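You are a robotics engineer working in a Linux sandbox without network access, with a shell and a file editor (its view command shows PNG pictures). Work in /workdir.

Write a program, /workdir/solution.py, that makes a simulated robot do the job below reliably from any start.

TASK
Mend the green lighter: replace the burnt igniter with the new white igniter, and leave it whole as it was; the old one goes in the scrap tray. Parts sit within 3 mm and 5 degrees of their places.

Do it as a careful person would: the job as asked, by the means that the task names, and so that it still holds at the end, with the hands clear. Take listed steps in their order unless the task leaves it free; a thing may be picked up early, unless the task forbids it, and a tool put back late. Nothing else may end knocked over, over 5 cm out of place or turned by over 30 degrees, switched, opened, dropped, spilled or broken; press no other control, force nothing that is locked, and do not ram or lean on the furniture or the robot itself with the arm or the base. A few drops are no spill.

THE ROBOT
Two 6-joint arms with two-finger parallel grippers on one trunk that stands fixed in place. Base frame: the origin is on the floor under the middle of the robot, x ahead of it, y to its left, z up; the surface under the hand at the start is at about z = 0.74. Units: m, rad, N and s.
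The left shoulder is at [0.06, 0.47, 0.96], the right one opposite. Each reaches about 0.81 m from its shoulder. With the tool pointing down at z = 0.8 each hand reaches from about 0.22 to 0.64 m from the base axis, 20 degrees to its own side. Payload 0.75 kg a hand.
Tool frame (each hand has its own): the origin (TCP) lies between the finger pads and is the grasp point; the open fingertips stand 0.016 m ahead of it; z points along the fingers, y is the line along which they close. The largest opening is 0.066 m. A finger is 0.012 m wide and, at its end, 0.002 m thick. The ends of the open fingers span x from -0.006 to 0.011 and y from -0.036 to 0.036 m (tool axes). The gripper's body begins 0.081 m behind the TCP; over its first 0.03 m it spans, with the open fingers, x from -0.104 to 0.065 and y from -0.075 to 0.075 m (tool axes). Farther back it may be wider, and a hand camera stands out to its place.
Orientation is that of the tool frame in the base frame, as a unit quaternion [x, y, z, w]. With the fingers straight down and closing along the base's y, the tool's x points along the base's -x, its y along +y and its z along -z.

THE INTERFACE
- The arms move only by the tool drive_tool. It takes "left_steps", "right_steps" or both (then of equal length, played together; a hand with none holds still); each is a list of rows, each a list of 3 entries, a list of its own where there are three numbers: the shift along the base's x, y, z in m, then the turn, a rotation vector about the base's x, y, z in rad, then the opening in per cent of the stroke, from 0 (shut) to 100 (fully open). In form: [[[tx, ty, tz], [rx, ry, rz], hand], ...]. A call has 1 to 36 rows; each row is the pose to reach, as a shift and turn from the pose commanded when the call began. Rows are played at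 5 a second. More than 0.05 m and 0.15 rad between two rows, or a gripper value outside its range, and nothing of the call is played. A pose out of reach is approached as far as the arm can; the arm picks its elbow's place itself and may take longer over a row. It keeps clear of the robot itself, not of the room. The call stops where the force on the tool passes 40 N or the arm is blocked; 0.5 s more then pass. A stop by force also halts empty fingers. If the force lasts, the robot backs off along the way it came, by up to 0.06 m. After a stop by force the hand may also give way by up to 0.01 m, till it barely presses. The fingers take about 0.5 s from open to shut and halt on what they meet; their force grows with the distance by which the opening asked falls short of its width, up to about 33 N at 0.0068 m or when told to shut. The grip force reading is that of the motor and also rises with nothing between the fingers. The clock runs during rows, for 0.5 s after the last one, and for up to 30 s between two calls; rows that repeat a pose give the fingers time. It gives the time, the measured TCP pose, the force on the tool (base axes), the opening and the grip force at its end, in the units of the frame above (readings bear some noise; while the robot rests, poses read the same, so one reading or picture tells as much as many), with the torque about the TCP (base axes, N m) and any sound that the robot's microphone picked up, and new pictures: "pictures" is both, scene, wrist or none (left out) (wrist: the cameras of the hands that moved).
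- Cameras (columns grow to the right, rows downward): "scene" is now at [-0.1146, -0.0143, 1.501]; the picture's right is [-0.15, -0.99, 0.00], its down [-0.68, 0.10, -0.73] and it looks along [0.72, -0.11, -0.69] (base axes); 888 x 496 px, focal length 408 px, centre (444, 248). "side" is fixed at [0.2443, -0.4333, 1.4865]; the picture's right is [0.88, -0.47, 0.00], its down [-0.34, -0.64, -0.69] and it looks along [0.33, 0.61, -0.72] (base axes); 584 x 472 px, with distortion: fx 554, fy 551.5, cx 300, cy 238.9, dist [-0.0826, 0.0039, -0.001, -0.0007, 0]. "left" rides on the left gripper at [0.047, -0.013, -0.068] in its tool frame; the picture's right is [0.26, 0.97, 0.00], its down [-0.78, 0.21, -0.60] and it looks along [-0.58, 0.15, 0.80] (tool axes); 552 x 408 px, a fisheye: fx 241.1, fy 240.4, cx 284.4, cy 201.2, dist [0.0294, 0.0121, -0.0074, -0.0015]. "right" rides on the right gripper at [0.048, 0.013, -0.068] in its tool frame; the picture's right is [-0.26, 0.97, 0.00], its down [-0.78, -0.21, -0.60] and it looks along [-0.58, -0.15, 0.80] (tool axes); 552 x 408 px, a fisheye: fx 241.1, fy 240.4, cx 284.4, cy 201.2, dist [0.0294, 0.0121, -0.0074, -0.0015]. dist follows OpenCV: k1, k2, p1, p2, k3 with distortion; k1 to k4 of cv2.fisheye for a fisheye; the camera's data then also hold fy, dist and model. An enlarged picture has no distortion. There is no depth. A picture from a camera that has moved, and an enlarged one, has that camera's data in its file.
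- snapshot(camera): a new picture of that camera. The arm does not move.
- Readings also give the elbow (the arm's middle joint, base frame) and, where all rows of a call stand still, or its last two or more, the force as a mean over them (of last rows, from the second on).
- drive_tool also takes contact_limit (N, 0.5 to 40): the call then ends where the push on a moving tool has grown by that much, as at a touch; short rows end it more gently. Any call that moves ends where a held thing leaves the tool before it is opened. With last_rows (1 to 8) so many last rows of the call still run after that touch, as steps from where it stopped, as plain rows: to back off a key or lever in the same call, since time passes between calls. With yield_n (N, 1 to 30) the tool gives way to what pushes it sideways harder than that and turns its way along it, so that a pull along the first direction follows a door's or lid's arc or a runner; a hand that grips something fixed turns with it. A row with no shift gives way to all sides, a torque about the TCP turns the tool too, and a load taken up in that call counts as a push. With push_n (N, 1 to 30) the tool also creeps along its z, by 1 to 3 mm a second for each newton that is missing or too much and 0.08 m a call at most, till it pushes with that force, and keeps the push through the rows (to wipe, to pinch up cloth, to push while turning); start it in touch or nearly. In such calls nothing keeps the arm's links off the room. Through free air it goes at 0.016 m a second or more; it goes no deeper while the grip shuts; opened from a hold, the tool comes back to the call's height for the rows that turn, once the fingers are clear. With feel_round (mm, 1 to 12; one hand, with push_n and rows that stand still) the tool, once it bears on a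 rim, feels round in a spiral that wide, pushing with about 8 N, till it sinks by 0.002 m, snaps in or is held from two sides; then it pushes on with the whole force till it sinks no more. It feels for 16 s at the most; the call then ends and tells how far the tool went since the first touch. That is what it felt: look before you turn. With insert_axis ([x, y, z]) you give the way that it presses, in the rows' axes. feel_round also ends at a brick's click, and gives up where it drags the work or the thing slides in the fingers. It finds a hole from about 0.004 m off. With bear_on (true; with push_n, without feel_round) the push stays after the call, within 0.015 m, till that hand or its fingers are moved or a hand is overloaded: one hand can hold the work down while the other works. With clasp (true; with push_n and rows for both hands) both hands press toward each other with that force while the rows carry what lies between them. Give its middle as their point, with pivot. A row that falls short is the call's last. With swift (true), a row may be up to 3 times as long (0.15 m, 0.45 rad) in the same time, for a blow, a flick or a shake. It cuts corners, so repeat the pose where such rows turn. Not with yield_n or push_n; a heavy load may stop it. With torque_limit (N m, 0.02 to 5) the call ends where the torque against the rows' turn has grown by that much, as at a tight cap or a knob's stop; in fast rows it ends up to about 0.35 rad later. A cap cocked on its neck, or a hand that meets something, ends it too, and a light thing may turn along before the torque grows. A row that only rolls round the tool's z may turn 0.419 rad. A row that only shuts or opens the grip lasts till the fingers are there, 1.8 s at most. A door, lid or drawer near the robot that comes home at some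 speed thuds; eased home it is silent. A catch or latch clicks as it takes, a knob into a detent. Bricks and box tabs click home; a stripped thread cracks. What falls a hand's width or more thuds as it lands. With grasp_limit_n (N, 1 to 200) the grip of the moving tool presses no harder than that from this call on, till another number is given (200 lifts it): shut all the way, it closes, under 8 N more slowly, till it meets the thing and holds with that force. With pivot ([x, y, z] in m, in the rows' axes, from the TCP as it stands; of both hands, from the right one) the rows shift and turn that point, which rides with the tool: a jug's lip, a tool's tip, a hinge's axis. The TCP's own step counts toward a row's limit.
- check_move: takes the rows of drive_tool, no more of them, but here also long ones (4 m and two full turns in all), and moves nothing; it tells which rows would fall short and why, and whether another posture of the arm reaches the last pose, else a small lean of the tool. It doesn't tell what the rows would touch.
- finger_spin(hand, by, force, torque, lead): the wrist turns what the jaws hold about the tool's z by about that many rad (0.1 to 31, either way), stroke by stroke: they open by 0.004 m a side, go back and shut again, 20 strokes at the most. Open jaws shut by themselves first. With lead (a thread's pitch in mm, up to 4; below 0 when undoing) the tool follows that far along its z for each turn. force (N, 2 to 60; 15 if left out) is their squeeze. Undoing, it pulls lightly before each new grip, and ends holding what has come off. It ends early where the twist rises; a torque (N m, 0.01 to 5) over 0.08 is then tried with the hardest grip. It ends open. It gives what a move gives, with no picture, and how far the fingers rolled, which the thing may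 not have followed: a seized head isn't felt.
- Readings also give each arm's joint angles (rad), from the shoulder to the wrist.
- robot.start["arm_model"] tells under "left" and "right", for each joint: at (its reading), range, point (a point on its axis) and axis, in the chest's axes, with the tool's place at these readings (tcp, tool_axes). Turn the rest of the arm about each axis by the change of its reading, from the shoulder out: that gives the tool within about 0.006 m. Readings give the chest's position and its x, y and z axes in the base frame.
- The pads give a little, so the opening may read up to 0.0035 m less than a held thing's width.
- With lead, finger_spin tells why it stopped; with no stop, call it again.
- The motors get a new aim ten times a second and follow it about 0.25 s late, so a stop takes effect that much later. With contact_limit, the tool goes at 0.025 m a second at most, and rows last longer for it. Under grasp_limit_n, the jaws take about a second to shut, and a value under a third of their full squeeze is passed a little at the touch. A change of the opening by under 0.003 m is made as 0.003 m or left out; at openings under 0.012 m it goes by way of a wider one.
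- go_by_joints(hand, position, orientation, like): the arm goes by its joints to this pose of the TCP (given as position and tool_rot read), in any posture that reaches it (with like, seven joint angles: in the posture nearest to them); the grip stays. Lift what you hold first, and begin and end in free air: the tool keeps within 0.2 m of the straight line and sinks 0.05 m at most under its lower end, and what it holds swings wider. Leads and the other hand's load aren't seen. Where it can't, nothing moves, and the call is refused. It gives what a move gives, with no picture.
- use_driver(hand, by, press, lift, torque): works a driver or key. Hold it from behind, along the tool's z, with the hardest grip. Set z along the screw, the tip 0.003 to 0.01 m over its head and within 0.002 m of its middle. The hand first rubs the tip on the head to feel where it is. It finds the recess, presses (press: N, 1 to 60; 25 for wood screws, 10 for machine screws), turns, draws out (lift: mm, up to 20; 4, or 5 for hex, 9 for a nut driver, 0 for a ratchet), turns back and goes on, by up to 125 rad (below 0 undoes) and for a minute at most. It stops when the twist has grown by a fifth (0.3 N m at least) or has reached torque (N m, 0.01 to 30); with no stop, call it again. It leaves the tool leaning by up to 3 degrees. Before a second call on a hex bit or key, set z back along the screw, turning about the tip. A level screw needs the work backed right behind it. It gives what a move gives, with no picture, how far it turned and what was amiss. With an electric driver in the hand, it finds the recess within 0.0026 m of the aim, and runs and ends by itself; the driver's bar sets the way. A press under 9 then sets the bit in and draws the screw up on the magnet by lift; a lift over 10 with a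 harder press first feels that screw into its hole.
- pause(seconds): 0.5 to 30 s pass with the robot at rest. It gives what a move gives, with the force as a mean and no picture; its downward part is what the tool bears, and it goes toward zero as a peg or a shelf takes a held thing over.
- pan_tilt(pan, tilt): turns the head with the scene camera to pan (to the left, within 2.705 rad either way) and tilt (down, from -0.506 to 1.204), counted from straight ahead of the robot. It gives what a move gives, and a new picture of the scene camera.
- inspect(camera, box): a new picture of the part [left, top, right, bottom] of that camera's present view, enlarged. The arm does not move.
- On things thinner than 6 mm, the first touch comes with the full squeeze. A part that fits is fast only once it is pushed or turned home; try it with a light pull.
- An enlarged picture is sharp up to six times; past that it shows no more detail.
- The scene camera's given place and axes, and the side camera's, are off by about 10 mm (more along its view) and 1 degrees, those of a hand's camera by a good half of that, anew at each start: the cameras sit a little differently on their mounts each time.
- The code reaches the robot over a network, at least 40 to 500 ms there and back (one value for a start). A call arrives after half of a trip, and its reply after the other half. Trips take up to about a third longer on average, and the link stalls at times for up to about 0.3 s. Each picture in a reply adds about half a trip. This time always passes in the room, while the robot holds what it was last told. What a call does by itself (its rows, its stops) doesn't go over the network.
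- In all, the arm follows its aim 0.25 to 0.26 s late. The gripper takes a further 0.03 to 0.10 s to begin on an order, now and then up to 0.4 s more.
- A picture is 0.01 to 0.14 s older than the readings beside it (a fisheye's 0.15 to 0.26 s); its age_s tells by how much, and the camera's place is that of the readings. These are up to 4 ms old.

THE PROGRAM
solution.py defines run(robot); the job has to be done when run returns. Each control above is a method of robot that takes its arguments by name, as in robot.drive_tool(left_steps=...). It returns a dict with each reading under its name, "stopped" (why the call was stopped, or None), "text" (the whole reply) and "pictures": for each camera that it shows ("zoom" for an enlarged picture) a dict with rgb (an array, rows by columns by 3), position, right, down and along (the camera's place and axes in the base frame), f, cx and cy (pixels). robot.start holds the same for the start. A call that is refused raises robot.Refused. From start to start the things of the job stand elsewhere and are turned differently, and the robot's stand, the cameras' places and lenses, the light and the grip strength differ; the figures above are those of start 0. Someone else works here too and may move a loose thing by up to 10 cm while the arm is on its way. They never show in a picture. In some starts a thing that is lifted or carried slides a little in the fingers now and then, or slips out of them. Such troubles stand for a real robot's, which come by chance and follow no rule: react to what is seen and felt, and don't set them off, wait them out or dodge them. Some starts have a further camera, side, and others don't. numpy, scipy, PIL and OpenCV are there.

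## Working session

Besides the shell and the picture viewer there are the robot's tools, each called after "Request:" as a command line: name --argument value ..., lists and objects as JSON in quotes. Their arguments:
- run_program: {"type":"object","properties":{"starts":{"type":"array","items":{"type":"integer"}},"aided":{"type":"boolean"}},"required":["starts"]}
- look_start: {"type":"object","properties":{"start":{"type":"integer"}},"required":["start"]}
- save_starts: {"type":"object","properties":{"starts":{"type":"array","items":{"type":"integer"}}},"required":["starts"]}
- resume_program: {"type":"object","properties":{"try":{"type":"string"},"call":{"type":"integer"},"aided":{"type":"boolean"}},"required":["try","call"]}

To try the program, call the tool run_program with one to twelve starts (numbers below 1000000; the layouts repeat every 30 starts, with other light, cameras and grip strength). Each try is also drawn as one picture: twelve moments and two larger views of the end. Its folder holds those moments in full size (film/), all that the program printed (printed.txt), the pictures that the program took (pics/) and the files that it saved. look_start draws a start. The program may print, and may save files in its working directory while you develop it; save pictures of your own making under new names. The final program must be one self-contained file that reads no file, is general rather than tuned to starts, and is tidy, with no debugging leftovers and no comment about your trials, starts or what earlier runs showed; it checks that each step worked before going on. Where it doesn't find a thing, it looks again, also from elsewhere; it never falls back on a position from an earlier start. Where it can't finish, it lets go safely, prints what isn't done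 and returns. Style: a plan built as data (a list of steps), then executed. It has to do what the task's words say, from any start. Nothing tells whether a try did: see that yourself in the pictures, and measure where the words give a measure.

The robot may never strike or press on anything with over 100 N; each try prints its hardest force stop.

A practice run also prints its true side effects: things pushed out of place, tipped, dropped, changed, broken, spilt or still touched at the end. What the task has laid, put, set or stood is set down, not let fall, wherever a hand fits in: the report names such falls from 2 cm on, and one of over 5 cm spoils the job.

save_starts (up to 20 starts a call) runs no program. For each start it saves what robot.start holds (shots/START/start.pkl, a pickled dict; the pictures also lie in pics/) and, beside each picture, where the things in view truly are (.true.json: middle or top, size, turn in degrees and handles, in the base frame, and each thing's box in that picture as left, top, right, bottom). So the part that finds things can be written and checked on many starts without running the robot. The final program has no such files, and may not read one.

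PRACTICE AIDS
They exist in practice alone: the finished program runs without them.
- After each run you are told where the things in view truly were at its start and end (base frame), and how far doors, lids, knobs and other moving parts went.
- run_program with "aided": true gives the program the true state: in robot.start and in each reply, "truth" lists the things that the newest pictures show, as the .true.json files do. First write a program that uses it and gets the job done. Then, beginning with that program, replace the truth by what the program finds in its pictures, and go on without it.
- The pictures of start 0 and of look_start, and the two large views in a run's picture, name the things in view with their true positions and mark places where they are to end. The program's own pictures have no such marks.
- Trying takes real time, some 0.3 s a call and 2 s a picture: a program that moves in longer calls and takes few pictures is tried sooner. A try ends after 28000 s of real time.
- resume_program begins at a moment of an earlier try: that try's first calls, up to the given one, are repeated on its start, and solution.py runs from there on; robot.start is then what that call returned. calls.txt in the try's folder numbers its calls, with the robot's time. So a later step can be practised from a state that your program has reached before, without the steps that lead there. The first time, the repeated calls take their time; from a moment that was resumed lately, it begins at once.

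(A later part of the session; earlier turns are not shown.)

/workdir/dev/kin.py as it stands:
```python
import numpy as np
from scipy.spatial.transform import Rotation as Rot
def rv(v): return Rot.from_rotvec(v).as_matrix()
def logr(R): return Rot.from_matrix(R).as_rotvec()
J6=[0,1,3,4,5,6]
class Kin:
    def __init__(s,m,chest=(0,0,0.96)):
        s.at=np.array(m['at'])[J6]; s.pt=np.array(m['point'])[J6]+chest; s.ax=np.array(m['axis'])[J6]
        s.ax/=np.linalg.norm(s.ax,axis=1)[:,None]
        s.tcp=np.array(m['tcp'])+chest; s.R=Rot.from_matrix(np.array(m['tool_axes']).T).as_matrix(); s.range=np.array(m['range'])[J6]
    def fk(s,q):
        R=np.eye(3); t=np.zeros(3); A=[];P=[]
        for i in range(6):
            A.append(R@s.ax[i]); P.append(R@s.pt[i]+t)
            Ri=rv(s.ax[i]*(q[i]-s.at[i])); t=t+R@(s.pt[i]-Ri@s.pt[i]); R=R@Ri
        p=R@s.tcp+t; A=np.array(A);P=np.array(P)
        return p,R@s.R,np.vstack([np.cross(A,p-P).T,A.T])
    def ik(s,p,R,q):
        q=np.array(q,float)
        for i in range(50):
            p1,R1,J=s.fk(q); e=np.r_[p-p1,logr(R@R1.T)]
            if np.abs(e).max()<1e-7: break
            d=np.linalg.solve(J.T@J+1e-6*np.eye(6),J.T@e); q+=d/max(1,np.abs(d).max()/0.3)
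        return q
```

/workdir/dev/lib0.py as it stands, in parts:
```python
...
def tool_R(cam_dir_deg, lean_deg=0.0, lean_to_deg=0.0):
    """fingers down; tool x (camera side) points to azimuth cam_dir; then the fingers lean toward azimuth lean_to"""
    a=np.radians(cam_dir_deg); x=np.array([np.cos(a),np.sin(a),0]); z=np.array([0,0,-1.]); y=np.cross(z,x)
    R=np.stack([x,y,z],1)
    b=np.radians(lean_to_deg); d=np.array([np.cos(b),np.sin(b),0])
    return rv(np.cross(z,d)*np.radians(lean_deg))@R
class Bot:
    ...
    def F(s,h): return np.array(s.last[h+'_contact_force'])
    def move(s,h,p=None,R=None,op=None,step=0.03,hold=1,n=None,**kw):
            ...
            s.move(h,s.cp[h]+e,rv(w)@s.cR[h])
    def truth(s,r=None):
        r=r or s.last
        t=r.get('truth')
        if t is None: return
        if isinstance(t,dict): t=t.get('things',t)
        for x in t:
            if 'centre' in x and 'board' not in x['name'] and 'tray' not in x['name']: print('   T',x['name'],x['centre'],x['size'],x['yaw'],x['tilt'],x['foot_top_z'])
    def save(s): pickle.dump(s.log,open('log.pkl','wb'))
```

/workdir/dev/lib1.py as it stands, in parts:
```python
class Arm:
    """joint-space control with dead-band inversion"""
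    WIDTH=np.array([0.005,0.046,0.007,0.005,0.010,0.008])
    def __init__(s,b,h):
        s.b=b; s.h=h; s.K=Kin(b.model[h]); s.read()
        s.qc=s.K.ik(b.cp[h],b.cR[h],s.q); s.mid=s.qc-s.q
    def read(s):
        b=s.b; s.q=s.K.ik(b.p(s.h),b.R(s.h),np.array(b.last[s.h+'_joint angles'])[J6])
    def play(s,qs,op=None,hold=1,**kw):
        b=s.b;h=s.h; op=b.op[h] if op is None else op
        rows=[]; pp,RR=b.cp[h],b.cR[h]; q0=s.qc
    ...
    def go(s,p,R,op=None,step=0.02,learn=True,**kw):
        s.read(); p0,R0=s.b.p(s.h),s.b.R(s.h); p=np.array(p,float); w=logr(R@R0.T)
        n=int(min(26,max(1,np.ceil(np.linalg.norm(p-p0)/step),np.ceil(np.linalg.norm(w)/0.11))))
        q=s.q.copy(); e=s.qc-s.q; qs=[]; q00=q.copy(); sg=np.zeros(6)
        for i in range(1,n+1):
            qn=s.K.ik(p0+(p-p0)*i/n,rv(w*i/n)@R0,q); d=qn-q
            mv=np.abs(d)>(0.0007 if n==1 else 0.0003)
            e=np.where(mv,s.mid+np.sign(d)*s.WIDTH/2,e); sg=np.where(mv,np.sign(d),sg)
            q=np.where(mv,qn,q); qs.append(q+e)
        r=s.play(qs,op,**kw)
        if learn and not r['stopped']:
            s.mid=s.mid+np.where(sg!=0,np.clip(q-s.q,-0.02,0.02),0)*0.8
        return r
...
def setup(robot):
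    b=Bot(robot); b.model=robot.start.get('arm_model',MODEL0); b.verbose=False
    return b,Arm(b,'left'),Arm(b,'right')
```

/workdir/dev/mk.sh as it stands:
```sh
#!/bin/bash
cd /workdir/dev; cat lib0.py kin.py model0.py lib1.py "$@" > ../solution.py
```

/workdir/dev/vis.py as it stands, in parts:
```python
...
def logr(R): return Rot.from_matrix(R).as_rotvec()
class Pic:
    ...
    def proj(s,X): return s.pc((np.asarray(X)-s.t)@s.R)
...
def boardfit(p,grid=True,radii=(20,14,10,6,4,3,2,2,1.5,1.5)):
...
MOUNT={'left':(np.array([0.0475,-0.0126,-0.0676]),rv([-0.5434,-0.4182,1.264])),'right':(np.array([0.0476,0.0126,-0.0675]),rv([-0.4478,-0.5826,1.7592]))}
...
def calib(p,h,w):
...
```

```bash
cd /workdir; cat > dev/e2.py <<'EOF'
def run(robot):
    b,L,Rr=setup(robot); h='left'; K=L.K
    b.move('right',[0.33,-0.25,1.0])
    R=tool_R(-90,20,-90)
    L.go([0.50,0.27,0.95],R); L.go([0.57,0.22,0.85],R)
    q0=L.qc.copy(); q0[1]-=0.022; k=1
    for j in (0,2,3,4,5):
        st=[0.0015,0.006,0.002,0.002,0.002,0.003][j]
        q=q0.copy()
        for d in [1]*8+[-1]*16+[1]*16+[-1]*8:
            k=-k; q[j]+=d*st; L.play([q+[0,0.004*k,0,0,0,0]],hold=0); b.log[-1]['j']=j; b.log[-1]['q']=L.q.copy(); b.log[-1]['qc']=L.qc.copy()
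    b.save()
EOF
dev/mk.sh e2.py
cat > /tmp/a.py <<'EOF'
import sys,pickle,cv2; sys.path.insert(0,'/workdir/dev')
from kin import *
np.set_printoptions(precision=4, suppress=True, linewidth=160)
img=np.full((400,2000,3),255,np.uint8)
for s,col in ((0,(0,0,255)),(2,(255,0,0))):
    log=[l for l in pickle.load(open(f'runs/{sys.argv[1]}_start{s}/log.pkl','rb')) if 'j' in l]
    for i,j in enumerate((0,2,3,4,5)):
        L=[l for l in log if l['j']==j]
        Q=np.array([l['q'] for l in L]); QC=np.array([l['qc'] for l in L])
        pts=np.c_[i*400+200+(QC[:,j]-QC[:,j].mean())*8000,200-(Q[:,j]-Q[:,j].mean())*8000].astype(np.int32); cv2.polylines(img,[pts],False,col,1)
        e=(QC-Q)[:,j]; print(s,j,'e',e.min().round(4),e.max().round(4),np.ptp(Q,axis=0))
cv2.imwrite('/tmp/m.png',img)
EOF
```

```text
(no output)
```

Request:
run_program --starts '[0,2]' --aided true

```text
start 0: the program ran to its end; ended at 206 s after 243 calls; force stops 0; side effects: none; picture: runs/007_start0/film.png
truly, at the start (base frame, m): white igniter middle [0.485, 0.285, 0.757], turned -90.0 degrees; red trigger middle [0.574, 0.172, 0.764], turned -90.0 degrees; green case cover middle [0.572, 0.202, 0.771], turned -90.0 degrees; nose collar middle [0.565, 0.116, 0.764], turned 88.0 degrees; scrap tray top [0.485, -0.135, 0.755], turned -90.0 degrees; scrap tray middle [0.485, -0.135, 0.762], turned -90.0 degrees; green lighter middle [0.572, 0.146, 0.76], turned -90.0 degrees; gas lighter board middle [0.555, 0.12, 0.745], turned -90.0 degrees
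truly, at the end (base frame, m): white igniter middle [0.485, 0.285, 0.757], turned -90.0 degrees; red trigger middle [0.574, 0.172, 0.764], turned -90.0 degrees; green case cover middle [0.572, 0.202, 0.771], turned -90.0 degrees; nose collar middle [0.565, 0.116, 0.764], turned 88.0 degrees; scrap tray top [0.485, -0.135, 0.755], turned -90.0 degrees; green lighter middle [0.572, 0.146, 0.76], turned -90.0 degrees; gas lighter board middle [0.555, 0.12, 0.745], turned -90.0 degrees; gas lighter leaflet middle [0.807, 0.122, 0.873], turned -88.0 degrees; scrap tray middle [0.485, -0.135, 0.762], turned -90.0 degrees

start 2: the program ran to its end; ended at 214 s after 243 calls; force stops 0; side effects: none; picture: runs/007_start2/film.png
truly, at the start (base frame, m): white igniter middle [0.485, 0.284, 0.757], turned -90.0 degrees; green case cover middle [0.572, 0.202, 0.771], turned -90.0 degrees; nose collar middle [0.565, 0.116, 0.764], turned 88.0 degrees; scrap tray top [0.485, -0.135, 0.755], turned -90.0 degrees; scrap tray middle [0.485, -0.135, 0.762], turned -90.0 degrees; gas lighter board middle [0.555, 0.12, 0.745], turned -90.0 degrees; green lighter middle [0.572, 0.146, 0.76], turned -90.0 degrees
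truly, at the end (base frame, m): white igniter middle [0.485, 0.284, 0.757], turned -90.0 degrees; green case cover middle [0.572, 0.202, 0.771], turned -90.0 degrees; nose collar middle [0.565, 0.116, 0.764], turned 88.0 degrees; scrap tray top [0.485, -0.135, 0.755], turned -90.0 degrees; green lighter middle [0.572, 0.146, 0.76], turned -90.0 degrees; gas lighter board middle [0.555, 0.12, 0.745], turned -90.0 degrees; gas lighter leaflet middle [0.811, 0.068, 0.873], turned -93.0 degrees; scrap tray middle [0.485, -0.135, 0.762], turned -90.0 degrees
```

```bash
cd /workdir; python3 /tmp/a.py 007
```

```text
0 0 e -0.0109 -0.0028 [0.0202 0.004  0.0132 0.0047 0.0174 0.0079]
0 2 e -0.0191 0.0023 [0.0051 0.0031 0.0342 0.007  0.0119 0.0085]
0 3 e 0.0173 0.03 [0.0014 0.0037 0.0104 0.0311 0.0158 0.0093]
0 4 e -0.0099 0.0045 [0.0017 0.0033 0.0127 0.0075 0.0329 0.0084]
0 5 e -0.025 -0.0132 [0.0018 0.003  0.01   0.0091 0.0154 0.0471]
2 0 e -0.0097 -0.0015 [0.0216 0.0054 0.0171 0.0091 0.0128 0.0104]
2 2 e -0.0048 0.0126 [0.0046 0.0035 0.038  0.0076 0.0177 0.0114]
2 3 e 0.0182 0.0282 [0.0019 0.0042 0.014  0.0322 0.0146 0.0116]
2 4 e -0.0185 -0.0044 [0.0018 0.0032 0.0099 0.0082 0.0395 0.0096]
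2 5 e -0.0256 -0.0111 [0.0018 0.0032 0.0116 0.006  0.015  0.0431]
```

View /tmp/m.png

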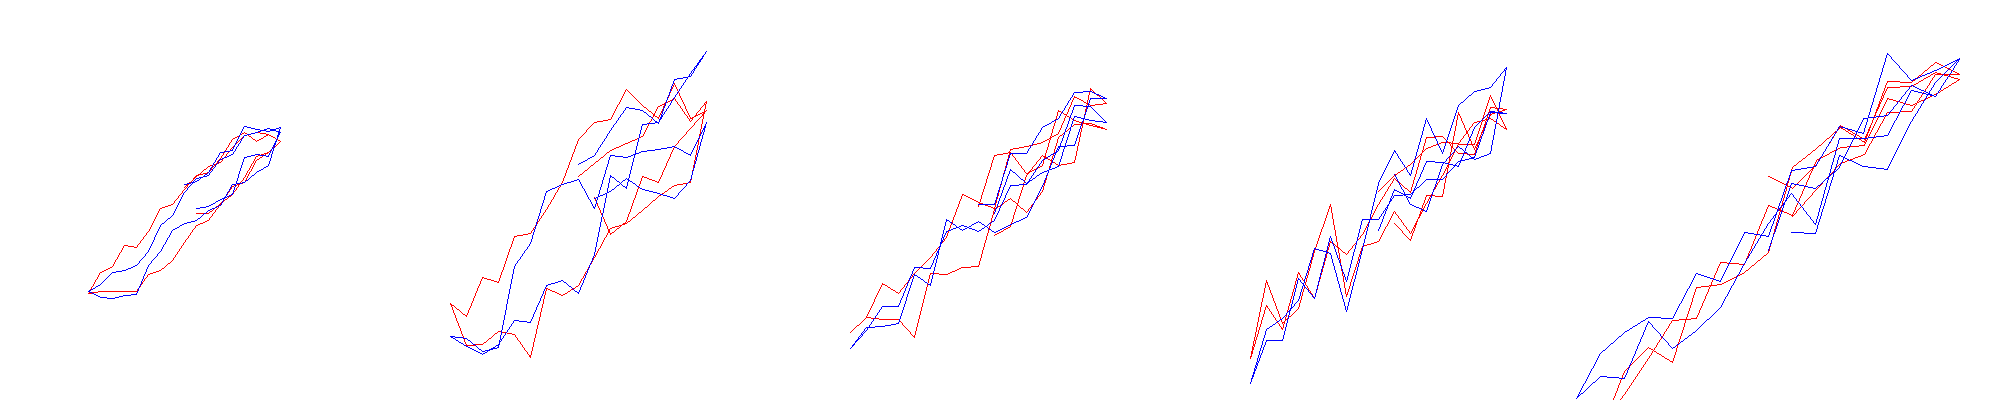

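```bash
cd /workdir; cat > /tmp/b.py <<'EOF'
import sys,pickle,cv2; sys.path.insert(0,'/workdir/dev')
from kin import *
np.set_printoptions(precision=3, suppress=True, linewidth=160)
for s in (0,2):
    st=pickle.load(open(f'shots/{s}/start.pkl','rb')); K=Kin(st['arm_model']['left'])
    log=[l for l in pickle.load(open(f'runs/007_start{s}/log.pkl','rb')) if 'j' in l]
    Q=np.array([l['q'] for l in log]); QC=np.array([l['qc'] for l in log]); R=Rot.from_matrix([l['cR'] for l in log]); P=np.array([l['cp'] for l in log])
    Ji=np.array([np.linalg.inv(K.fk(q)[2]) for q in QC]); E=Q-QC; E-=E.mean(0)
    print(s,'base',E.std(0)*1e3)
    def test(name,vals,Jv):
        # look for sawtooth in each value
        for i in range(vals.shape[1]):
            best=[]
            for per in np.exp(np.linspace(np.log(0.0004),np.log(0.03),600)):
                z=np.exp(2j*np.pi*vals[:,i]/per); A=np.c_[z.real,z.imag,np.ones(len(z)),vals[:,i]]
                Y=E[:,3:]; r=Y-A@np.linalg.lstsq(A,Y,rcond=None)[0]; best.append((1-r.var(0).sum()/Y.var(0).sum(),per))
            print('  ',name,i,np.round(max(best),4),np.ptp(vals[:,i]).round(3))
    test('pos',P,0); test('quat',R.as_quat(),0); test('rotvec',R.as_rotvec(),0); test('euler',R.as_euler('xyz'),0); test('q',QC,0)
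EOF
python3 /tmp/b.py
```

```text
0 base [1.428 4.184 3.509 2.38  3.361 2.356]
   pos 0 [0.038 0.001] 0.008
   pos 1 [0.081 0.009] 0.012
   pos 2 [0.123 0.   ] 0.014
   quat 0 [0.078 0.022] 1.396
   quat 1 [0.074 0.008] 1.399
   quat 2 [0.1   0.028] 0.282
   quat 3 [0.058 0.012] 0.264
   rotvec 0 [0.061 0.001] 0.045
   rotvec 1 [0.071 0.024] 0.052
   rotvec 2 [0.115 0.009] 0.051
   euler 0 [0.078 0.03 ] 6.28
   euler 1 [0.101 0.001] 0.03
   euler 2 [0.073 0.002] 0.051
   q 0 [0.071 0.016] 0.024
   q 1 [0.09 0.  ] 0.008
   q 2 [0.055 0.024] 0.032
   q 3 [0.036 0.002] 0.032
   q 4 [0.026 0.001] 0.032
   q 5 [0.043 0.001] 0.048
2 base [1.21  4.31  3.931 1.883 3.444 2.848]
   pos 0 [0.061 0.009] 0.008
   pos 1 [0.089 0.006] 0.012
   pos 2 [0.089 0.006] 0.014
   quat 0 [0.049 0.03 ] 1.398
   quat 1 [0.057 0.012] 1.398
   quat 2 [0.065 0.029] 0.298
   quat 3 [0.04 0.  ] 0.255
   rotvec 0 [0.059 0.001] 0.045
   rotvec 1 [0.07  0.025] 0.053
   rotvec 2 [0.098 0.001] 0.051
   euler 0 [0.065 0.001] 0.039
   euler 1 [0.094 0.03 ] 0.03
   euler 2 [0.081 0.001] 0.052
   q 0 [0.027 0.007] 0.024
   q 1 [0.033 0.003] 0.008
   q 2 [0.083 0.001] 0.032
   q 3 [0.075 0.026] 0.032
   q 4 [0.028 0.004] 0.032
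   q 5 [0.064 0.001] 0.048
```

```bash
cd /workdir; cat > /tmp/b.py <<'EOF'
import sys,pickle,cv2; sys.path.insert(0,'/workdir/dev')
from kin import *
np.set_printoptions(precision=1, suppress=True, linewidth=200)
O=[]
for s in (0,2):
    log=[l for l in pickle.load(open(f'runs/007_start{s}/log.pkl','rb')) if l.get('j')==4][6:40]
    Q=np.array([l['q'] for l in log]); QC=np.array([l['qc'] for l in log]); E=Q-QC; E-=E.mean(0)
    M=np.array([l['r']['left_moment'] for l in log]); t=np.array([l['r']['time_s'] for l in log])
    O.append(np.c_[(QC[:,4]-QC[:,4].mean())*1e3,E[:,[0,2,3,4,5]]*1e3,M[:,1]*100])
for r in np.hstack(O): print(' '.join('%6.1f'%v for v in r[:7]),' | ',' '.join('%6.1f'%v for v in r[7:]))
EOF
python3 /tmp/b.py
```

```text
  13.1    0.2    2.3    1.1   -0.7   -0.4   19.0  |    13.1   -0.0    1.3    0.8   -5.9   -0.8  -30.0
  15.1    0.1    0.9    1.0   -2.0   -0.3    8.0  |    15.1   -0.2   -1.7    0.3    2.9    4.6   15.0
  13.1    0.1    0.8    0.9    0.2   -0.2   16.0  |    13.1    0.2   -2.5   -5.5    2.4    5.3   13.0
  11.1    0.1    3.8    1.3   -3.7   -0.1  -18.0  |    11.1    0.1   -3.6    0.7    3.9    1.6    0.0
   9.1   -0.1    3.9    1.3   -1.5   -0.2    8.0  |     9.1    0.4   -1.6   -3.9    4.1    3.0   17.0
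   7.1   -0.2    1.0    1.3    2.5   -1.1  -22.0  |     7.1    0.5   -1.2   -2.5    0.2    0.1   -7.0
   5.1   -0.1    1.6    1.4    4.4   -1.1   17.0  |     5.1    0.3   -4.0   -2.0    6.6    0.8   13.0
   3.1    0.2    0.3    1.1   -0.4   -1.8  -17.0  |     3.1    0.2   -4.1   -1.9    1.3   -2.1   29.0
   1.1   -0.3   -0.0    2.7    3.3   -3.9   18.0  |     1.1    0.2   -4.9   -1.5    6.5    1.3  -23.0
  -0.9    0.5   -0.9    0.2    2.0   -1.2  -15.0  |    -0.9    0.1   -4.5   -0.8    4.4   -2.6   30.0
  -2.9   -0.3   -0.6    2.7    0.3   -3.6   14.0  |    -2.9    0.2   -3.5   -0.8   -1.9   -4.1   24.0
  -4.9   -0.3   -3.6   -0.0   -0.2   -2.8   20.0  |    -4.9    0.2   -0.2   -0.2   -7.6   -0.4   26.0
  -6.9   -0.2   -2.5    0.6    3.4    0.1  -18.0  |    -6.9   -0.2   -3.1    0.9    1.7    0.3  -25.0
  -8.9    0.5    0.7   -0.5   -1.7   -0.3   18.0  |    -8.9   -0.1   -4.2    0.8    4.3    0.7   12.0
 -10.9   -0.5   -3.3    2.3    3.5   -2.6   17.0  |   -10.9    0.3   -1.6   -0.4   -0.3    0.3   27.0
 -12.9    0.1   -0.3    1.7   -1.6    0.7  -15.0  |   -12.9    0.1   -0.5    0.8   -0.5   -0.9   21.0
 -14.9    0.5   -2.3    0.5    3.5   -0.7   18.0  |   -14.9    0.4   -1.7    1.4    0.2   -2.7   25.0
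 -16.9    0.3    2.0    1.5   -1.2   -1.4  -21.0  |   -16.9    0.9    3.7    0.7   -4.6    0.6    5.0
 -14.9   -0.4   -2.7    2.1    6.6   -1.3    8.0  |   -14.9   -0.6    4.1    2.7   -1.2   -2.2  -24.0
 -12.9   -0.4   -2.5    2.9   -0.8   -1.2  -12.0  |   -12.9   -0.6    4.1    2.7   -3.2   -2.2   -1.0
 -10.9   -0.5    0.1    3.6   -1.0   -2.9  -18.0  |   -10.9    0.4    0.7    0.6    2.6    1.2   -7.0
  -8.9   -0.0   -3.7   -2.3    4.2    1.5  -15.0  |    -8.9    0.4    0.1   -0.3   -1.9   -0.3   -6.0
  -6.9   -0.1   -6.9   -3.3    8.0    4.5  -21.0  |    -6.9   -0.4    1.4    2.3    3.8   -2.3  -26.0
  -4.9    0.3    1.3   -3.8   -5.5    2.1  -20.0  |    -4.9   -0.4    4.2    2.6   -3.9   -2.1  -10.0
  -2.9    0.1    0.6   -2.5   -1.2    2.6  -20.0  |    -2.9   -0.9    4.0    2.7    1.8   -1.3   10.0
  -0.9   -0.0   -2.2   -2.6   -2.5    2.8   19.0  |    -0.9   -0.2    2.7    0.9   -0.1   -2.7  -22.0
   1.1    0.3   -1.4   -2.7   -0.8    2.2  -18.0  |     1.1   -0.2    2.4   -3.5    0.8   -1.9   18.0
   3.1   -0.2    0.1   -1.3   -5.5    0.6   18.0  |     3.1   -0.4    1.4   -3.4   -1.0   -0.6  -14.0
   5.1   -0.2    1.8   -2.0   -3.8    2.8  -22.0  |     5.1   -0.0    1.1    0.1   -1.2    1.7    4.0
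   7.1   -0.1    0.6   -1.3   -2.3    0.4    9.0  |     7.1   -0.0    1.1    0.1   -3.2    1.7    3.0
   9.1    0.0    2.3   -1.7   -0.4    1.2  -19.0  |     9.1   -0.0    1.5    0.8   -2.8    1.8  -32.0
  11.1    0.0    2.3   -1.7   -2.4    1.2    8.0  |    11.1   -0.6    2.6    2.6   -4.4   -1.0   30.0
  13.1    0.6    2.0   -3.4    1.7    3.5  -21.0  |    13.1   -0.0    2.7    1.1   -0.8    2.5  -25.0
  15.1   -0.0    4.3   -0.9   -4.6    1.1   -4.0  |    15.1    0.0    3.3    1.2   -2.9    2.6  -14.0
```

```bash
cd /workdir; sed -i 's/WIDTH=np.array(\[0.005,0.046,0.007,0.005,0.010,0.008\])/WIDTH=np.array([0.004,0.044,0.005,0.002,0.002,0.003])/; s/np.clip(q-s.q,-0.02,0.02),0)\*0.8/np.clip(q-s.q,-0.02,0.02),0)*0.6/' dev/lib1.py
cat >> dev/lib1.py <<'EOF'
GT=np.array([0.0025,0,0.016])
class Eye:
    """true pose of the fingertip frame from the hand camera"""
    def __init__(s,arm): s.a=arm; s.b=arm.b; s.h=arm.h; s.ct=None; s.dp=np.zeros(3); s.dR=np.eye(3)
    def tip(s):
        R=s.b.R(s.h); return s.b.p(s.h)+R@GT+s.dp, s.dR@R
    def cal(s):
        p=Pic(s.b.r.snapshot(camera=s.h)['pictures'][s.h]); t,s.cR,sc,r=calib(p,s.h,s.b.last[s.h+'_grip_width']); s.ct=t-[0,0,0.016]
        print('cal',s.h,np.round((t-MOUNT[s.h][0])*1e3,1),sc,r)
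    def look(s,fit=True):
        rep=s.b.r.snapshot(camera=s.h); p=Pic(rep['pictures'][s.h]); tp,tR=s.tip()
        p.t=p.t0=tp+tR@s.ct; p.R=p.R0=tR@s.cR
        if fit:
            r=boardfit(p,False); R=p.R@s.cR.T; t=p.t-R@s.ct
            s.dp=s.dp+t-tp; s.dR=R@s.b.R(s.h).T
            print('look',s.h,'tip',np.round(t*1e3,1),'dp',np.round(s.dp*1e3,1),'dR',np.round(np.degrees(logr(s.dR)),1),r[0],round(r[1],2))
        s.b.log.append(dict(pic=True,t=p.t,R=p.R,tip=s.tip(),pos=p.d['position']))
        return p,rep
    def rd(s,p,R):
        Rr=s.dR.T@R; return np.array(p)-s.dp-Rr@GT,Rr
    def go(s,p,R,**kw): return s.a.go(*s.rd(p,R),**kw)
    def servo(s,p,R,**kw): return s.a.servo(*s.rd(p,R),**kw)
    def show(s,tag=''):
        b=s.b;h=s.h; print(tag,h,'tip',np.round(s.tip()[0]*1e3,1),'F',b.F(h),'M',b.last[h+'_moment'],'w',b.last[h+'_grip_width'],b.last[h+'_finger_force'],'e',np.round((s.a.qc-s.a.q)*1e3),[l for l in b.last['text'].split('\n') if 'sound' in l.lower() or 'click' in l.lower() or 'heard' in l.lower()])
    def grip(s,op,hold=4,**kw): return s.a.play([s.a.qc],op,hold=hold,**kw)
EOF
cat > dev/mk.sh <<'EOF'
#!/bin/bash
cd /workdir/dev; cat lib0.py kin.py vis.py model0.py lib1.py "$@" > ../solution.py
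EOF
cat > dev/e5.py <<'EOF'
def run(robot):
    b,L,Rr=setup(robot); h='left'; E=Eye(L)
    b.move('right',[0.33,-0.25,1.0])
    R=tool_R(-92,20,-90)
    L.go([0.50,0.2,0.95],R); L.go([0.565,0.13,0.86],R); E.cal(); E.look()
    E.servo([0.565,0.116,0.80],R,op=60); E.look()
    E.servo([0.565,0.116,0.76],R); E.look()
    E.grip(0); E.show('grip'); p,rep=E.look(); b.truth(rep)
    t=E.tip()[0]
    for d in (5,10,15,20,30):
        E.go(t+np.array([-0.035,-1,0])*d*1e-3,R,learn=False); E.show(d); p,rep=E.look(); b.truth(rep)
    b.save()
EOF
dev/mk.sh e5.py
```

```text
(no output)
```

Request:
run_program --starts '[0]' --aided true

```text
start 0: the program ran to its end; ended at 26 s after 27 calls; force stops 0; side effects: gl cover is still touched; gl collar is still touched; picture: runs/008_start0/film.png
truly, at the start (base frame, m): white igniter middle [0.485, 0.285, 0.757], turned -90.0 degrees; red trigger middle [0.574, 0.172, 0.764], turned -90.0 degrees; green case cover middle [0.572, 0.202, 0.771], turned -90.0 degrees; nose collar middle [0.565, 0.116, 0.764], turned 88.0 degrees; scrap tray top [0.485, -0.135, 0.755], turned -90.0 degrees; scrap tray middle [0.485, -0.135, 0.762], turned -90.0 degrees; green lighter middle [0.572, 0.146, 0.76], turned -90.0 degrees; gas lighter board middle [0.555, 0.12, 0.745], turned -90.0 degrees
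truly, at the end (base frame, m): white igniter middle [0.485, 0.285, 0.757], turned -90.0 degrees; red trigger middle [0.573, 0.153, 0.765], turned -86.0 degrees; green case cover middle [0.569, 0.183, 0.771], turned -87.0 degrees; nose collar middle [0.567, 0.097, 0.764], turned 96.0 degrees; scrap tray top [0.485, -0.135, 0.755], turned -90.0 degrees; gas lighter board middle [0.555, 0.12, 0.745], turned -90.0 degrees; green lighter middle [0.572, 0.127, 0.76], turned -87.0 degrees; gas lighter leaflet middle [0.807, 0.122, 0.873], turned -88.0 degrees; scrap tray middle [0.485, -0.135, 0.762], turned -90.0 degrees
, 0.202, 0.771] [0.182, 0.054, 0.013] -86.0 1 [0.764, 0.778]
   T nose collar [0.567, 0.116, 0.764] [0.024, 0.024, 0.026] 117.0 91 [0.751, 0.776]
   T green lighter [0.572, 0.146, 0.76] [0.294, 0.054, 0.018] -86.0 0 [0.75, 0.771]
   T gas lighter leaflet [0.807, 0.122, 0.873] [0.42, 0.193, 0.265] -88.0 0 [0.74, 1.005]
15 left tip [568.6 107.1 759.5] F [-16.1  13.8   6.2] M [-0.11, -0.16, 0.05] w 0.0241 32.4 e [  6.  17. -26.  26.   6. -18.] []
look left tip [568.3 107.  759.8] dp [ 0.9 -4.2  1.5] dR [ 0.  -0.1 -0.1] 82 0.05
   T white igniter [0.485, 0.285, 0.757] [0.041, 0.012, 0.012] -90.0 0 [0.751, 0.763]
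   T red trigger [0.573, 0.168, 0.765] [0.047, 0.031, 0.015] -85.0 0 [0.757, 0.772]
   T green case cover [0.569, 0.197, 0.771] [0.182, 0.054, 0.013] -87.0 0 [0.764, 0.778]
   T nose collar [0.568, 0.111, 0.764] [0.024, 0.024, 0.026] 98.0 91 [0.752, 0.776]
   T green lighter [0.573, 0.142, 0.76] [0.294, 0.054, 0.018] -86.0 0 [0.75, 0.771]
   T gas lighter leaflet [0.807, 0.122, 0.873] [0.42, 0.193, 0.265] -88.0 0 [0.74, 1.005]
20 left tip [567.7 102.  760.1] F [-16.7  12.7   5.7] M [-0.12, -0.17, 0.08] w 0.0241 33.8 e [  6.  20. -30.  22.   5. -16.] []
look left tip [567.8 102.1 759.8] dp [ 1.  -4.1  1.3] dR [ 0.1 -0.2 -0. ] 81 0.04
   T white igniter [0.485, 0.285, 0.757] [0.041, 0.012, 0.012] -90.0 0 [0.751, 0.763]
   T red trigger [0.573, 0.163, 0.765] [0.047, 0.031, 0.015] -85.0 0 [0.757, 0.772]
   T green case cover [0.569, 0.193, 0.771] [0.182, 0.054, 0.013] -87.0 0 [0.764, 0.778]
   T nose collar [0.567, 0.106, 0.764] [0.024, 0.024, 0.026] 103.0 90 [0.752, 0.776]
   T green lighter [0.572, 0.137, 0.76] [0.294, 0.054, 0.018] -87.0 0 [0.75, 0.77]
   T gas lighter leaflet [0.807, 0.122, 0.873] [0.42, 0.193, 0.265] -88.0 0 [0.74, 1.005]
30 left tip [567.3  92.8 759.8] F [-17.8  13.3   5.7] M [-0.11, -0.13, 0.04] w 0.0241 33.3 e [  6.  25. -41.  23.  11. -15.] []
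look left tip [567.3  92.7 759.8] dp [ 1.  -4.2  1.3] dR [ 0.  -0.2 -0.1] 80 0.04
   T white igniter [0.485, 0.285, 0.757] [0.041, 0.012, 0.012] -90.0 0 [0.751, 0.763]
   T red trigger [0.573, 0.153, 0.765] [0.047, 0.031, 0.015] -86.0 0 [0.757, 0.772]
   T green case cover [0.569, 0.183, 0.771] [0.182, 0.054, 0.013] -87.0 0 [0.764, 0.778]
   T nose collar [0.567, 0.097, 0.764] [0.024, 0.024, 0.026] 96.0 90 [0.752, 0.776]
   T green lighter [0.572, 0.127, 0.76] [0.294, 0.054, 0.018] -87.0 0 [0.75, 0.77]
   T gas lighter leaflet [0.807, 0.122, 0.873] [0.42, 0.193, 0.265] -88.0 0 [0.74, 1.005]
```

```bash
cd /workdir; sed -i "s/and 'tray' not in x\['name'\]:/and 'tray' not in x['name'] and 'leaflet' not in x['name'] and (only is None or any(o in x['name'] for o in only)):/; s/def truth(s,r=None):/def truth(s,r=None,only=None):/" dev/lib0.py
cat > /tmp/b.py <<'EOF'
import sys,pickle; sys.path.insert(0,'/workdir/dev')
from kin import *
from lib0 import tool_R
st=pickle.load(open(f'shots/0/start.pkl','rb')); K=Kin(st['arm_model']['right'])
GT=np.array([0.0025,0,0.016])
for tip in ([0.562,0.02,0.762],[0.563,0.05,0.762],[0.47,0.02,0.762],[0.47,0.08,0.762]):
  print(tip)
  for cam in (90,-90):
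    for pitch in (30,45,55,65):
        s=''
        for roll in (0,15,25,35,45):
            R=rv(np.array([0,-1,0])*np.radians(roll))@tool_R(cam,pitch,90)
            p=np.array(tip)-R@GT; q=K.ik(p,R,[0.8,1.0,0.9,0.5,0.8,0.8-np.radians(cam-180+360*(cam<0))*-1]); ok=np.linalg.norm(K.fk(q)[0]-p)<1e-3
            s+=' | '+(' '.join('%5.2f'%v for v in q[1:]) if ok else ' '*29)
        print(cam,pitch,s)
EOF
python3 /tmp/b.py
```

```text
[0.562, 0.02, 0.762]
90 30  |                               |  1.20  0.62  0.33  0.82  2.03 |  1.08  0.89  0.26  0.52  2.00 |  1.03  1.06  0.06  0.27  2.11 |  1.02  1.17  2.02 -0.10  0.08
90 45  |  1.43  0.23  0.72  1.09  1.94 |  1.15  0.84  0.87  0.66  1.51 |  1.08  1.02  1.05  0.45  1.21 |  1.05  1.14  1.46  0.30  0.68 |  1.04  1.23  2.19  0.27 -0.15
90 55  |  1.32  0.56  1.04  0.94  1.61 |  1.18  0.89  1.22  0.69  1.17 |  1.13  1.02  1.44  0.57  0.82 |  1.10  1.12  1.74  0.50  0.39 |  1.09  1.20  2.08  0.49 -0.08
90 65  |  1.35  0.63  1.31  0.94  1.37 |  1.24  0.86  1.48  0.80  0.93 |  1.21  0.96  1.63  0.74  0.63 |  1.18  1.04  1.81  0.70  0.30 |  1.18  1.10  1.99  0.70 -0.02
-90 30  |                               |  1.21  0.58  0.32  0.84  5.19 |  1.09  0.87  0.24  0.54  5.16 |  1.03  1.04  0.04  0.28  5.28 |  1.02  1.16  2.08 -0.11  3.16
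-90 45  |                               |  1.14  0.83  0.85  0.66  4.68 |  1.08  1.01  1.03  0.45  4.38 |  1.04  1.14  1.44  0.30  3.85 |  1.03  1.23  2.20  0.26  2.99
-90 55  |  1.67 -0.15  0.86  1.15  5.10 |  1.17  0.88  1.21  0.69  4.33 |  1.12  1.02  1.43  0.57  3.97 |  1.09  1.13  1.73  0.49  3.53 |  1.08  1.20  2.09  0.49  3.06
-90 65  |  1.34  0.63  1.30  0.94  4.53 |  1.23  0.87  1.48  0.80  4.08 |  1.19  0.98  1.63  0.73  3.77 |  1.17  1.06  1.81  0.70  3.44 |  1.16  1.12  2.00  0.69  3.11
[0.563, 0.05, 0.762]
90 30  |                               |                               |  1.21  0.64  0.18  0.64  2.11 |  1.12  0.87 -0.02  0.37  2.22 |  1.10  1.00 -0.71  0.18  2.83
90 45  |                               |  1.26  0.61  0.74  0.71  1.69 |  1.16  0.84  0.87  0.48  1.43 |  1.12  0.99  1.19  0.29  0.99 |  1.10  1.08  2.00  0.20  0.07
90 55  |                               |  1.27  0.68  1.11  0.70  1.35 |  1.20  0.86  1.31  0.55  0.99 |  1.17  0.97  1.61  0.46  0.56 |  1.15  1.06  2.00  0.43  0.04
90 65  |                               |  1.34  0.66  1.39  0.78  1.09 |  1.28  0.80  1.55  0.70  0.76 |  1.25  0.89  1.74  0.65  0.42 |  1.24  0.96  1.94  0.64  0.08
-90 30  |                               |                               |  1.22  0.61  0.16  0.66  5.27 |  1.13  0.84 -0.04  0.39  5.38 |  1.10  0.98 -0.70  0.20  5.96
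-90 45  |                               |  1.26  0.59  0.72  0.72  4.86 |  1.16  0.83  0.85  0.48  4.60 |  1.11  0.98  1.15  0.29  4.17 |  1.10  1.08  1.99  0.19  3.23
-90 55  |                               |  1.27  0.68  1.09  0.70  4.51 |  1.19  0.86  1.30  0.55  4.15 |  1.16  0.98  1.61  0.45  3.71 |  1.14  1.06  2.01  0.42  3.18
-90 65  |                               |  1.32  0.67  1.39  0.77  4.24 |  1.27  0.81  1.55  0.69  3.91 |  1.24  0.91  1.74  0.64  3.56 |  1.23  0.97  1.95  0.63  3.21
[0.47, 0.02, 0.762]
90 30  |  1.01  0.99  0.51  0.84  2.03 |  0.89  1.24  0.40  0.49  2.00 |  0.86  1.37  0.21  0.26  2.12 |  0.84  1.46 -0.93  0.09  3.19 |  0.86  1.53  4.10  0.24 -1.90
90 45  |  0.97  1.19  1.02  0.70  1.53 |  0.89  1.38  1.26  0.44  1.12 |  0.87  1.47  1.69  0.31  0.60 |  0.86  1.55  2.37  0.29 -0.18 |  0.88  1.61  2.87  0.40 -0.77
90 55  |  0.99  1.27  1.38  0.73  1.18 |  0.94  1.41  1.67  0.57  0.70 |  0.92  1.49  1.96  0.52  0.29 |  0.91  1.55  2.28  0.53 -0.14 |  0.93  1.60  2.55  0.59 -0.53
90 65  |  1.04  1.30  1.66  0.83  0.91 |  1.00  1.41  1.87  0.76  0.49 |  0.99  1.46  2.03  0.74  0.19 |  0.99  1.51  2.20  0.75 -0.12 |  1.00  1.54  2.36  0.79 -0.40
-90 30  |  1.01  0.96  0.50  0.86  5.19 |  0.90  1.22  0.38  0.50  5.17 |  0.86  1.35  0.18  0.27  5.30 |  0.84  1.45 -0.87  0.11  6.28 |  0.86  1.52  4.16  0.24  1.19
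-90 45  |  0.97  1.18  1.00  0.70  4.70 |  0.89  1.37  1.24  0.43  4.30 |  0.86  1.47  1.66  0.30  3.78 |  0.86  1.55  2.37  0.28  2.97 |  0.87  1.60  2.89  0.39  2.36
-90 55  |  0.99  1.26  1.37  0.73  4.34 |  0.93  1.41  1.65  0.57  3.86 |  0.91  1.49  1.95  0.51  3.45 |  0.91  1.55  2.28  0.52  3.00 |  0.92  1.60  2.57  0.59  2.61
-90 65  |  1.03  1.30  1.65  0.83  4.06 |  0.99  1.41  1.86  0.75  3.64 |  0.98  1.47  2.03  0.73  3.33 |  0.98  1.52  2.21  0.74  3.03 |  0.99  1.55  2.37  0.78  2.73
[0.47, 0.08, 0.762]
90 30  |  1.28  0.44  0.40  1.06  2.26 |  1.07  0.89  0.25  0.64  2.23 |  1.01  1.05  0.02  0.42  2.36 |  0.98  1.16 -0.52  0.25  2.82 |  0.99  1.24  4.82  0.25 -2.59
90 45  |  1.12  0.87  0.86  0.74  1.80 |  1.02  1.10  0.96  0.44  1.51 |  0.99  1.21  1.22  0.26  1.14 |  0.98  1.30  2.09  0.16  0.17 |  0.98  1.36  3.00  0.25 -0.84
90 55  |  1.12  0.99  1.24  0.70  1.43 |  1.05  1.16  1.49  0.50  0.97 |  1.02  1.25  1.80  0.42  0.54 |  1.01  1.31  2.20  0.40  0.02 |  1.02  1.36  2.57  0.45 -0.47
90 65  |  1.15  1.04  1.58  0.76  1.10 |  1.11  1.17  1.79  0.66  0.67 |  1.09  1.23  1.98  0.62  0.34 |  1.08  1.28  2.18  0.62  0.00 |  1.09  1.31  2.37  0.65 -0.32
-90 30  |  1.33  0.31  0.38  1.12  5.43 |  1.08  0.86  0.23  0.66  5.39 |  1.01  1.02  0.01  0.44  5.52 |  0.99  1.14 -0.51  0.27  5.96 |  0.99  1.22  4.88  0.26  0.50
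-90 45  |  1.13  0.85  0.84  0.75  4.97 |  1.02  1.09  0.93  0.45  4.68 |  0.99  1.20  1.17  0.26  4.34 |  0.97  1.29  2.05  0.14  3.35 |  0.98  1.35  3.03  0.24  2.28
-90 55  |  1.12  0.98  1.22  0.70  4.60 |  1.04  1.16  1.47  0.50  4.14 |  1.02  1.25  1.78  0.41  3.70 |  1.01  1.32  2.20  0.39  3.16 |  1.01  1.36  2.58  0.44  2.67
-90 65  |  1.15  1.04  1.57  0.75  4.26 |  1.10  1.17  1.79  0.65  3.82 |  1.08  1.24  1.98  0.62  3.49 |  1.07  1.29  2.18  0.61  3.14 |  1.08  1.32  2.38  0.64  2.82
```

```bash
cd /workdir; cat > dev/e6.py <<'EOF'
def zoom(robot,cam,X,half):
    p=Pic(robot.start['pictures'][cam]); u=p.proj(np.array(X)); return robot.inspect(camera=cam,box=[int(u[0]-half),int(u[1]-half*0.6),int(u[0]+half),int(u[1]+half*0.6)])
def run(robot):
    b,L,Rr=setup(robot); E=Eye(L); G=Eye(Rr)
    RR=rv(np.array([0,-1,0])*np.radians(22))@tool_R(88,30,88)
    Rr.go([0.42,-0.10,0.95],tool_R(130,20,60)); G.go([0.55,0.02,0.84],RR); G.cal(); G.look()
    G.servo([0.55,0.02,0.79],RR,op=50); G.look()
    z=RR[:,2]; T=np.array([0.5617,0.022,0.764])
    G.servo(T+0.004*z,RR); G.look()
    G.grip(0); G.show('grip'); p,rep=G.look(); b.truth(rep)
    R=tool_R(-92,20,-90)
    L.go([0.50,0.2,0.95],R); L.go([0.565,0.14,0.86],R); E.cal(); E.look()
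    E.servo([0.565,0.113,0.80],R,op=60); E.look()
    E.servo([0.565,0.113,0.76],R); E.look()
    E.grip(0); E.show('grip'); p,rep=E.look(); b.truth(rep)
    zoom(robot,'scene',[0.56,0.08,0.85],120); zoom(robot,'side',[0.56,0.08,0.85],150)
    t=E.tip()[0]
    for d in (3,6,10,15,20,25,30):
        L.play([L.K.ik(b.cp['left']+np.array([-0.035,-1,0])*0.005,b.cR['left'],L.qc)]); E.show(d); G.show(); p,rep=E.look(False); b.truth(rep,['collar','lighter'])
    b.save()
EOF
dev/mk.sh e6.py
```

```text
(no output)
```

Request:
run_program --starts '[0]' --aided true

```text
start 0: the program ran to its end; ended at 43 s after 47 calls; force stops 0; side effects: gl shell was pushed out of place; gl shell is still touched; gl scrap is still touched; picture: runs/009_start0/film.png
truly, at the start (base frame, m): white igniter middle [0.485, 0.285, 0.757], turned -90.0 degrees; red trigger middle [0.574, 0.172, 0.764], turned -90.0 degrees; green case cover middle [0.572, 0.202, 0.771], turned -90.0 degrees; nose collar middle [0.565, 0.116, 0.764], turned 88.0 degrees; scrap tray top [0.485, -0.135, 0.755], turned -90.0 degrees; scrap tray middle [0.485, -0.135, 0.762], turned -90.0 degrees; green lighter middle [0.572, 0.146, 0.76], turned -90.0 degrees; gas lighter board middle [0.555, 0.12, 0.745], turned -90.0 degrees
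truly, at the end (base frame, m): white igniter middle [0.485, 0.285, 0.757], turned -90.0 degrees; red trigger middle [0.645, 0.168, 0.765], turned -105.0 degrees; green case cover middle [0.651, 0.198, 0.772], turned -105.0 degrees; nose collar middle [0.622, 0.117, 0.764], turned 101.0 degrees; scrap tray top [0.486, -0.136, 0.755], turned -90.0 degrees; gas lighter board middle [0.556, 0.121, 0.745], turned -90.0 degrees; green lighter middle [0.636, 0.144, 0.76], turned -105.0 degrees; scrap tray middle [0.486, -0.136, 0.762], turned -90.0 degrees; gas lighter leaflet middle [0.807, 0.122, 0.873], turned -88.0 degrees
  99.2 755.1] F [-17.4   9.9   2.5] M [-0.12, -0.16, 0.05] w 0.0 25.6 e [ -4.   7. -19.  22.   0. -20.] []
 right tip [536.2  -3.1 781.5] F [-0.5  1.3 13.8] M [-1.26, 0.71, -0.06] w 0.0097 32.7 e [ -6.  41.  14.  -5. -22.  43.] []
   T nose collar [0.622, 0.117, 0.764] [0.024, 0.024, 0.026] 101.0 91 [0.751, 0.776]
   T green lighter [0.636, 0.144, 0.76] [0.294, 0.054, 0.018] -105.0 1 [0.748, 0.772]
10 left tip [562.9  94.3 755.6] F [-17.    9.3   2.9] M [-0.13, -0.14, 0.05] w 0.0 26.2 e [ -4.  11. -27.  21.   5. -17.] []
 right tip [536.2  -3.1 781.5] F [-0.4  1.7 13.9] M [-1.25, 0.68, -0.05] w 0.0097 33.2 e [ -6.  41.  14.  -5. -22.  43.] []
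   T nose collar [0.622, 0.117, 0.764] [0.024, 0.024, 0.026] 101.0 91 [0.751, 0.776]
   T green lighter [0.636, 0.144, 0.76] [0.294, 0.054, 0.018] -105.0 1 [0.748, 0.772]
15 left tip [562.6  89.9 755.3] F [-17.5  11.2   2.6] M [-0.14, -0.13, 0.05] w 0.0 25.6 e [ -3.  11. -28.  21.   3. -17.] []
 right tip [536.2  -3.2 781.5] F [-0.2  1.  13.6] M [-1.25, 0.65, -0.06] w 0.0097 32.6 e [ -6.  41.  14.  -5. -22.  43.] []
   T nose collar [0.622, 0.117, 0.764] [0.024, 0.024, 0.026] 101.0 91 [0.751, 0.776]
   T green lighter [0.636, 0.144, 0.76] [0.294, 0.054, 0.018] -105.0 1 [0.748, 0.772]
20 left tip [562.3  85.2 754.9] F [-16.9  11.2   2.7] M [-0.1, -0.16, 0.05] w 0.0 26.1 e [ -3.  13. -33.  20.   6. -15.] []
 right tip [536.3  -3.2 781.5] F [ 0.3  1.3 14.7] M [-1.28, 0.67, -0.13] w 0.0097 33.2 e [ -6.  41.  14.  -5. -22.  43.] []
   T nose collar [0.622, 0.117, 0.764] [0.024, 0.024, 0.026] 101.0 91 [0.751, 0.776]
   T green lighter [0.636, 0.144, 0.76] [0.294, 0.054, 0.018] -105.0 1 [0.748, 0.772]
25 left tip [562.7  79.7 755.6] F [-18.6  11.    2.5] M [-0.14, -0.17, 0.08] w 0.0 26.3 e [ -3.  12. -28.  20.   4. -14.] []
 right tip [536.3  -3.3 781.5] F [ 0.1  1.7 13.8] M [-1.28, 0.6, -0.11] w 0.0097 33.2 e [ -6.  41.  14.  -5. -22.  43.] []
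   T nose collar [0.622, 0.117, 0.764] [0.024, 0.024, 0.026] 101.0 91 [0.751, 0.776]
   T green lighter [0.636, 0.144, 0.76] [0.294, 0.054, 0.018] -105.0 1 [0.748, 0.772]
30 left tip [562.3  75.  754.8] F [-18.5  11.3   2.1] M [-0.11, -0.13, 0.04] w 0.0 25.6 e [ -3.  12. -31.  20.   4. -15.] []
 right tip [536.4  -3.4 781.4] F [-0.1  1.1 13.8] M [-1.26, 0.64, -0.12] w 0.0097 33.4 e [ -6.  41.  14.  -5. -22.  43.] []
   T nose collar [0.622, 0.117, 0.764] [0.024, 0.024, 0.026] 101.0 91 [0.751, 0.776]
   T green lighter [0.636, 0.144, 0.76] [0.294, 0.054, 0.018] -105.0 1 [0.748, 0.772]
```

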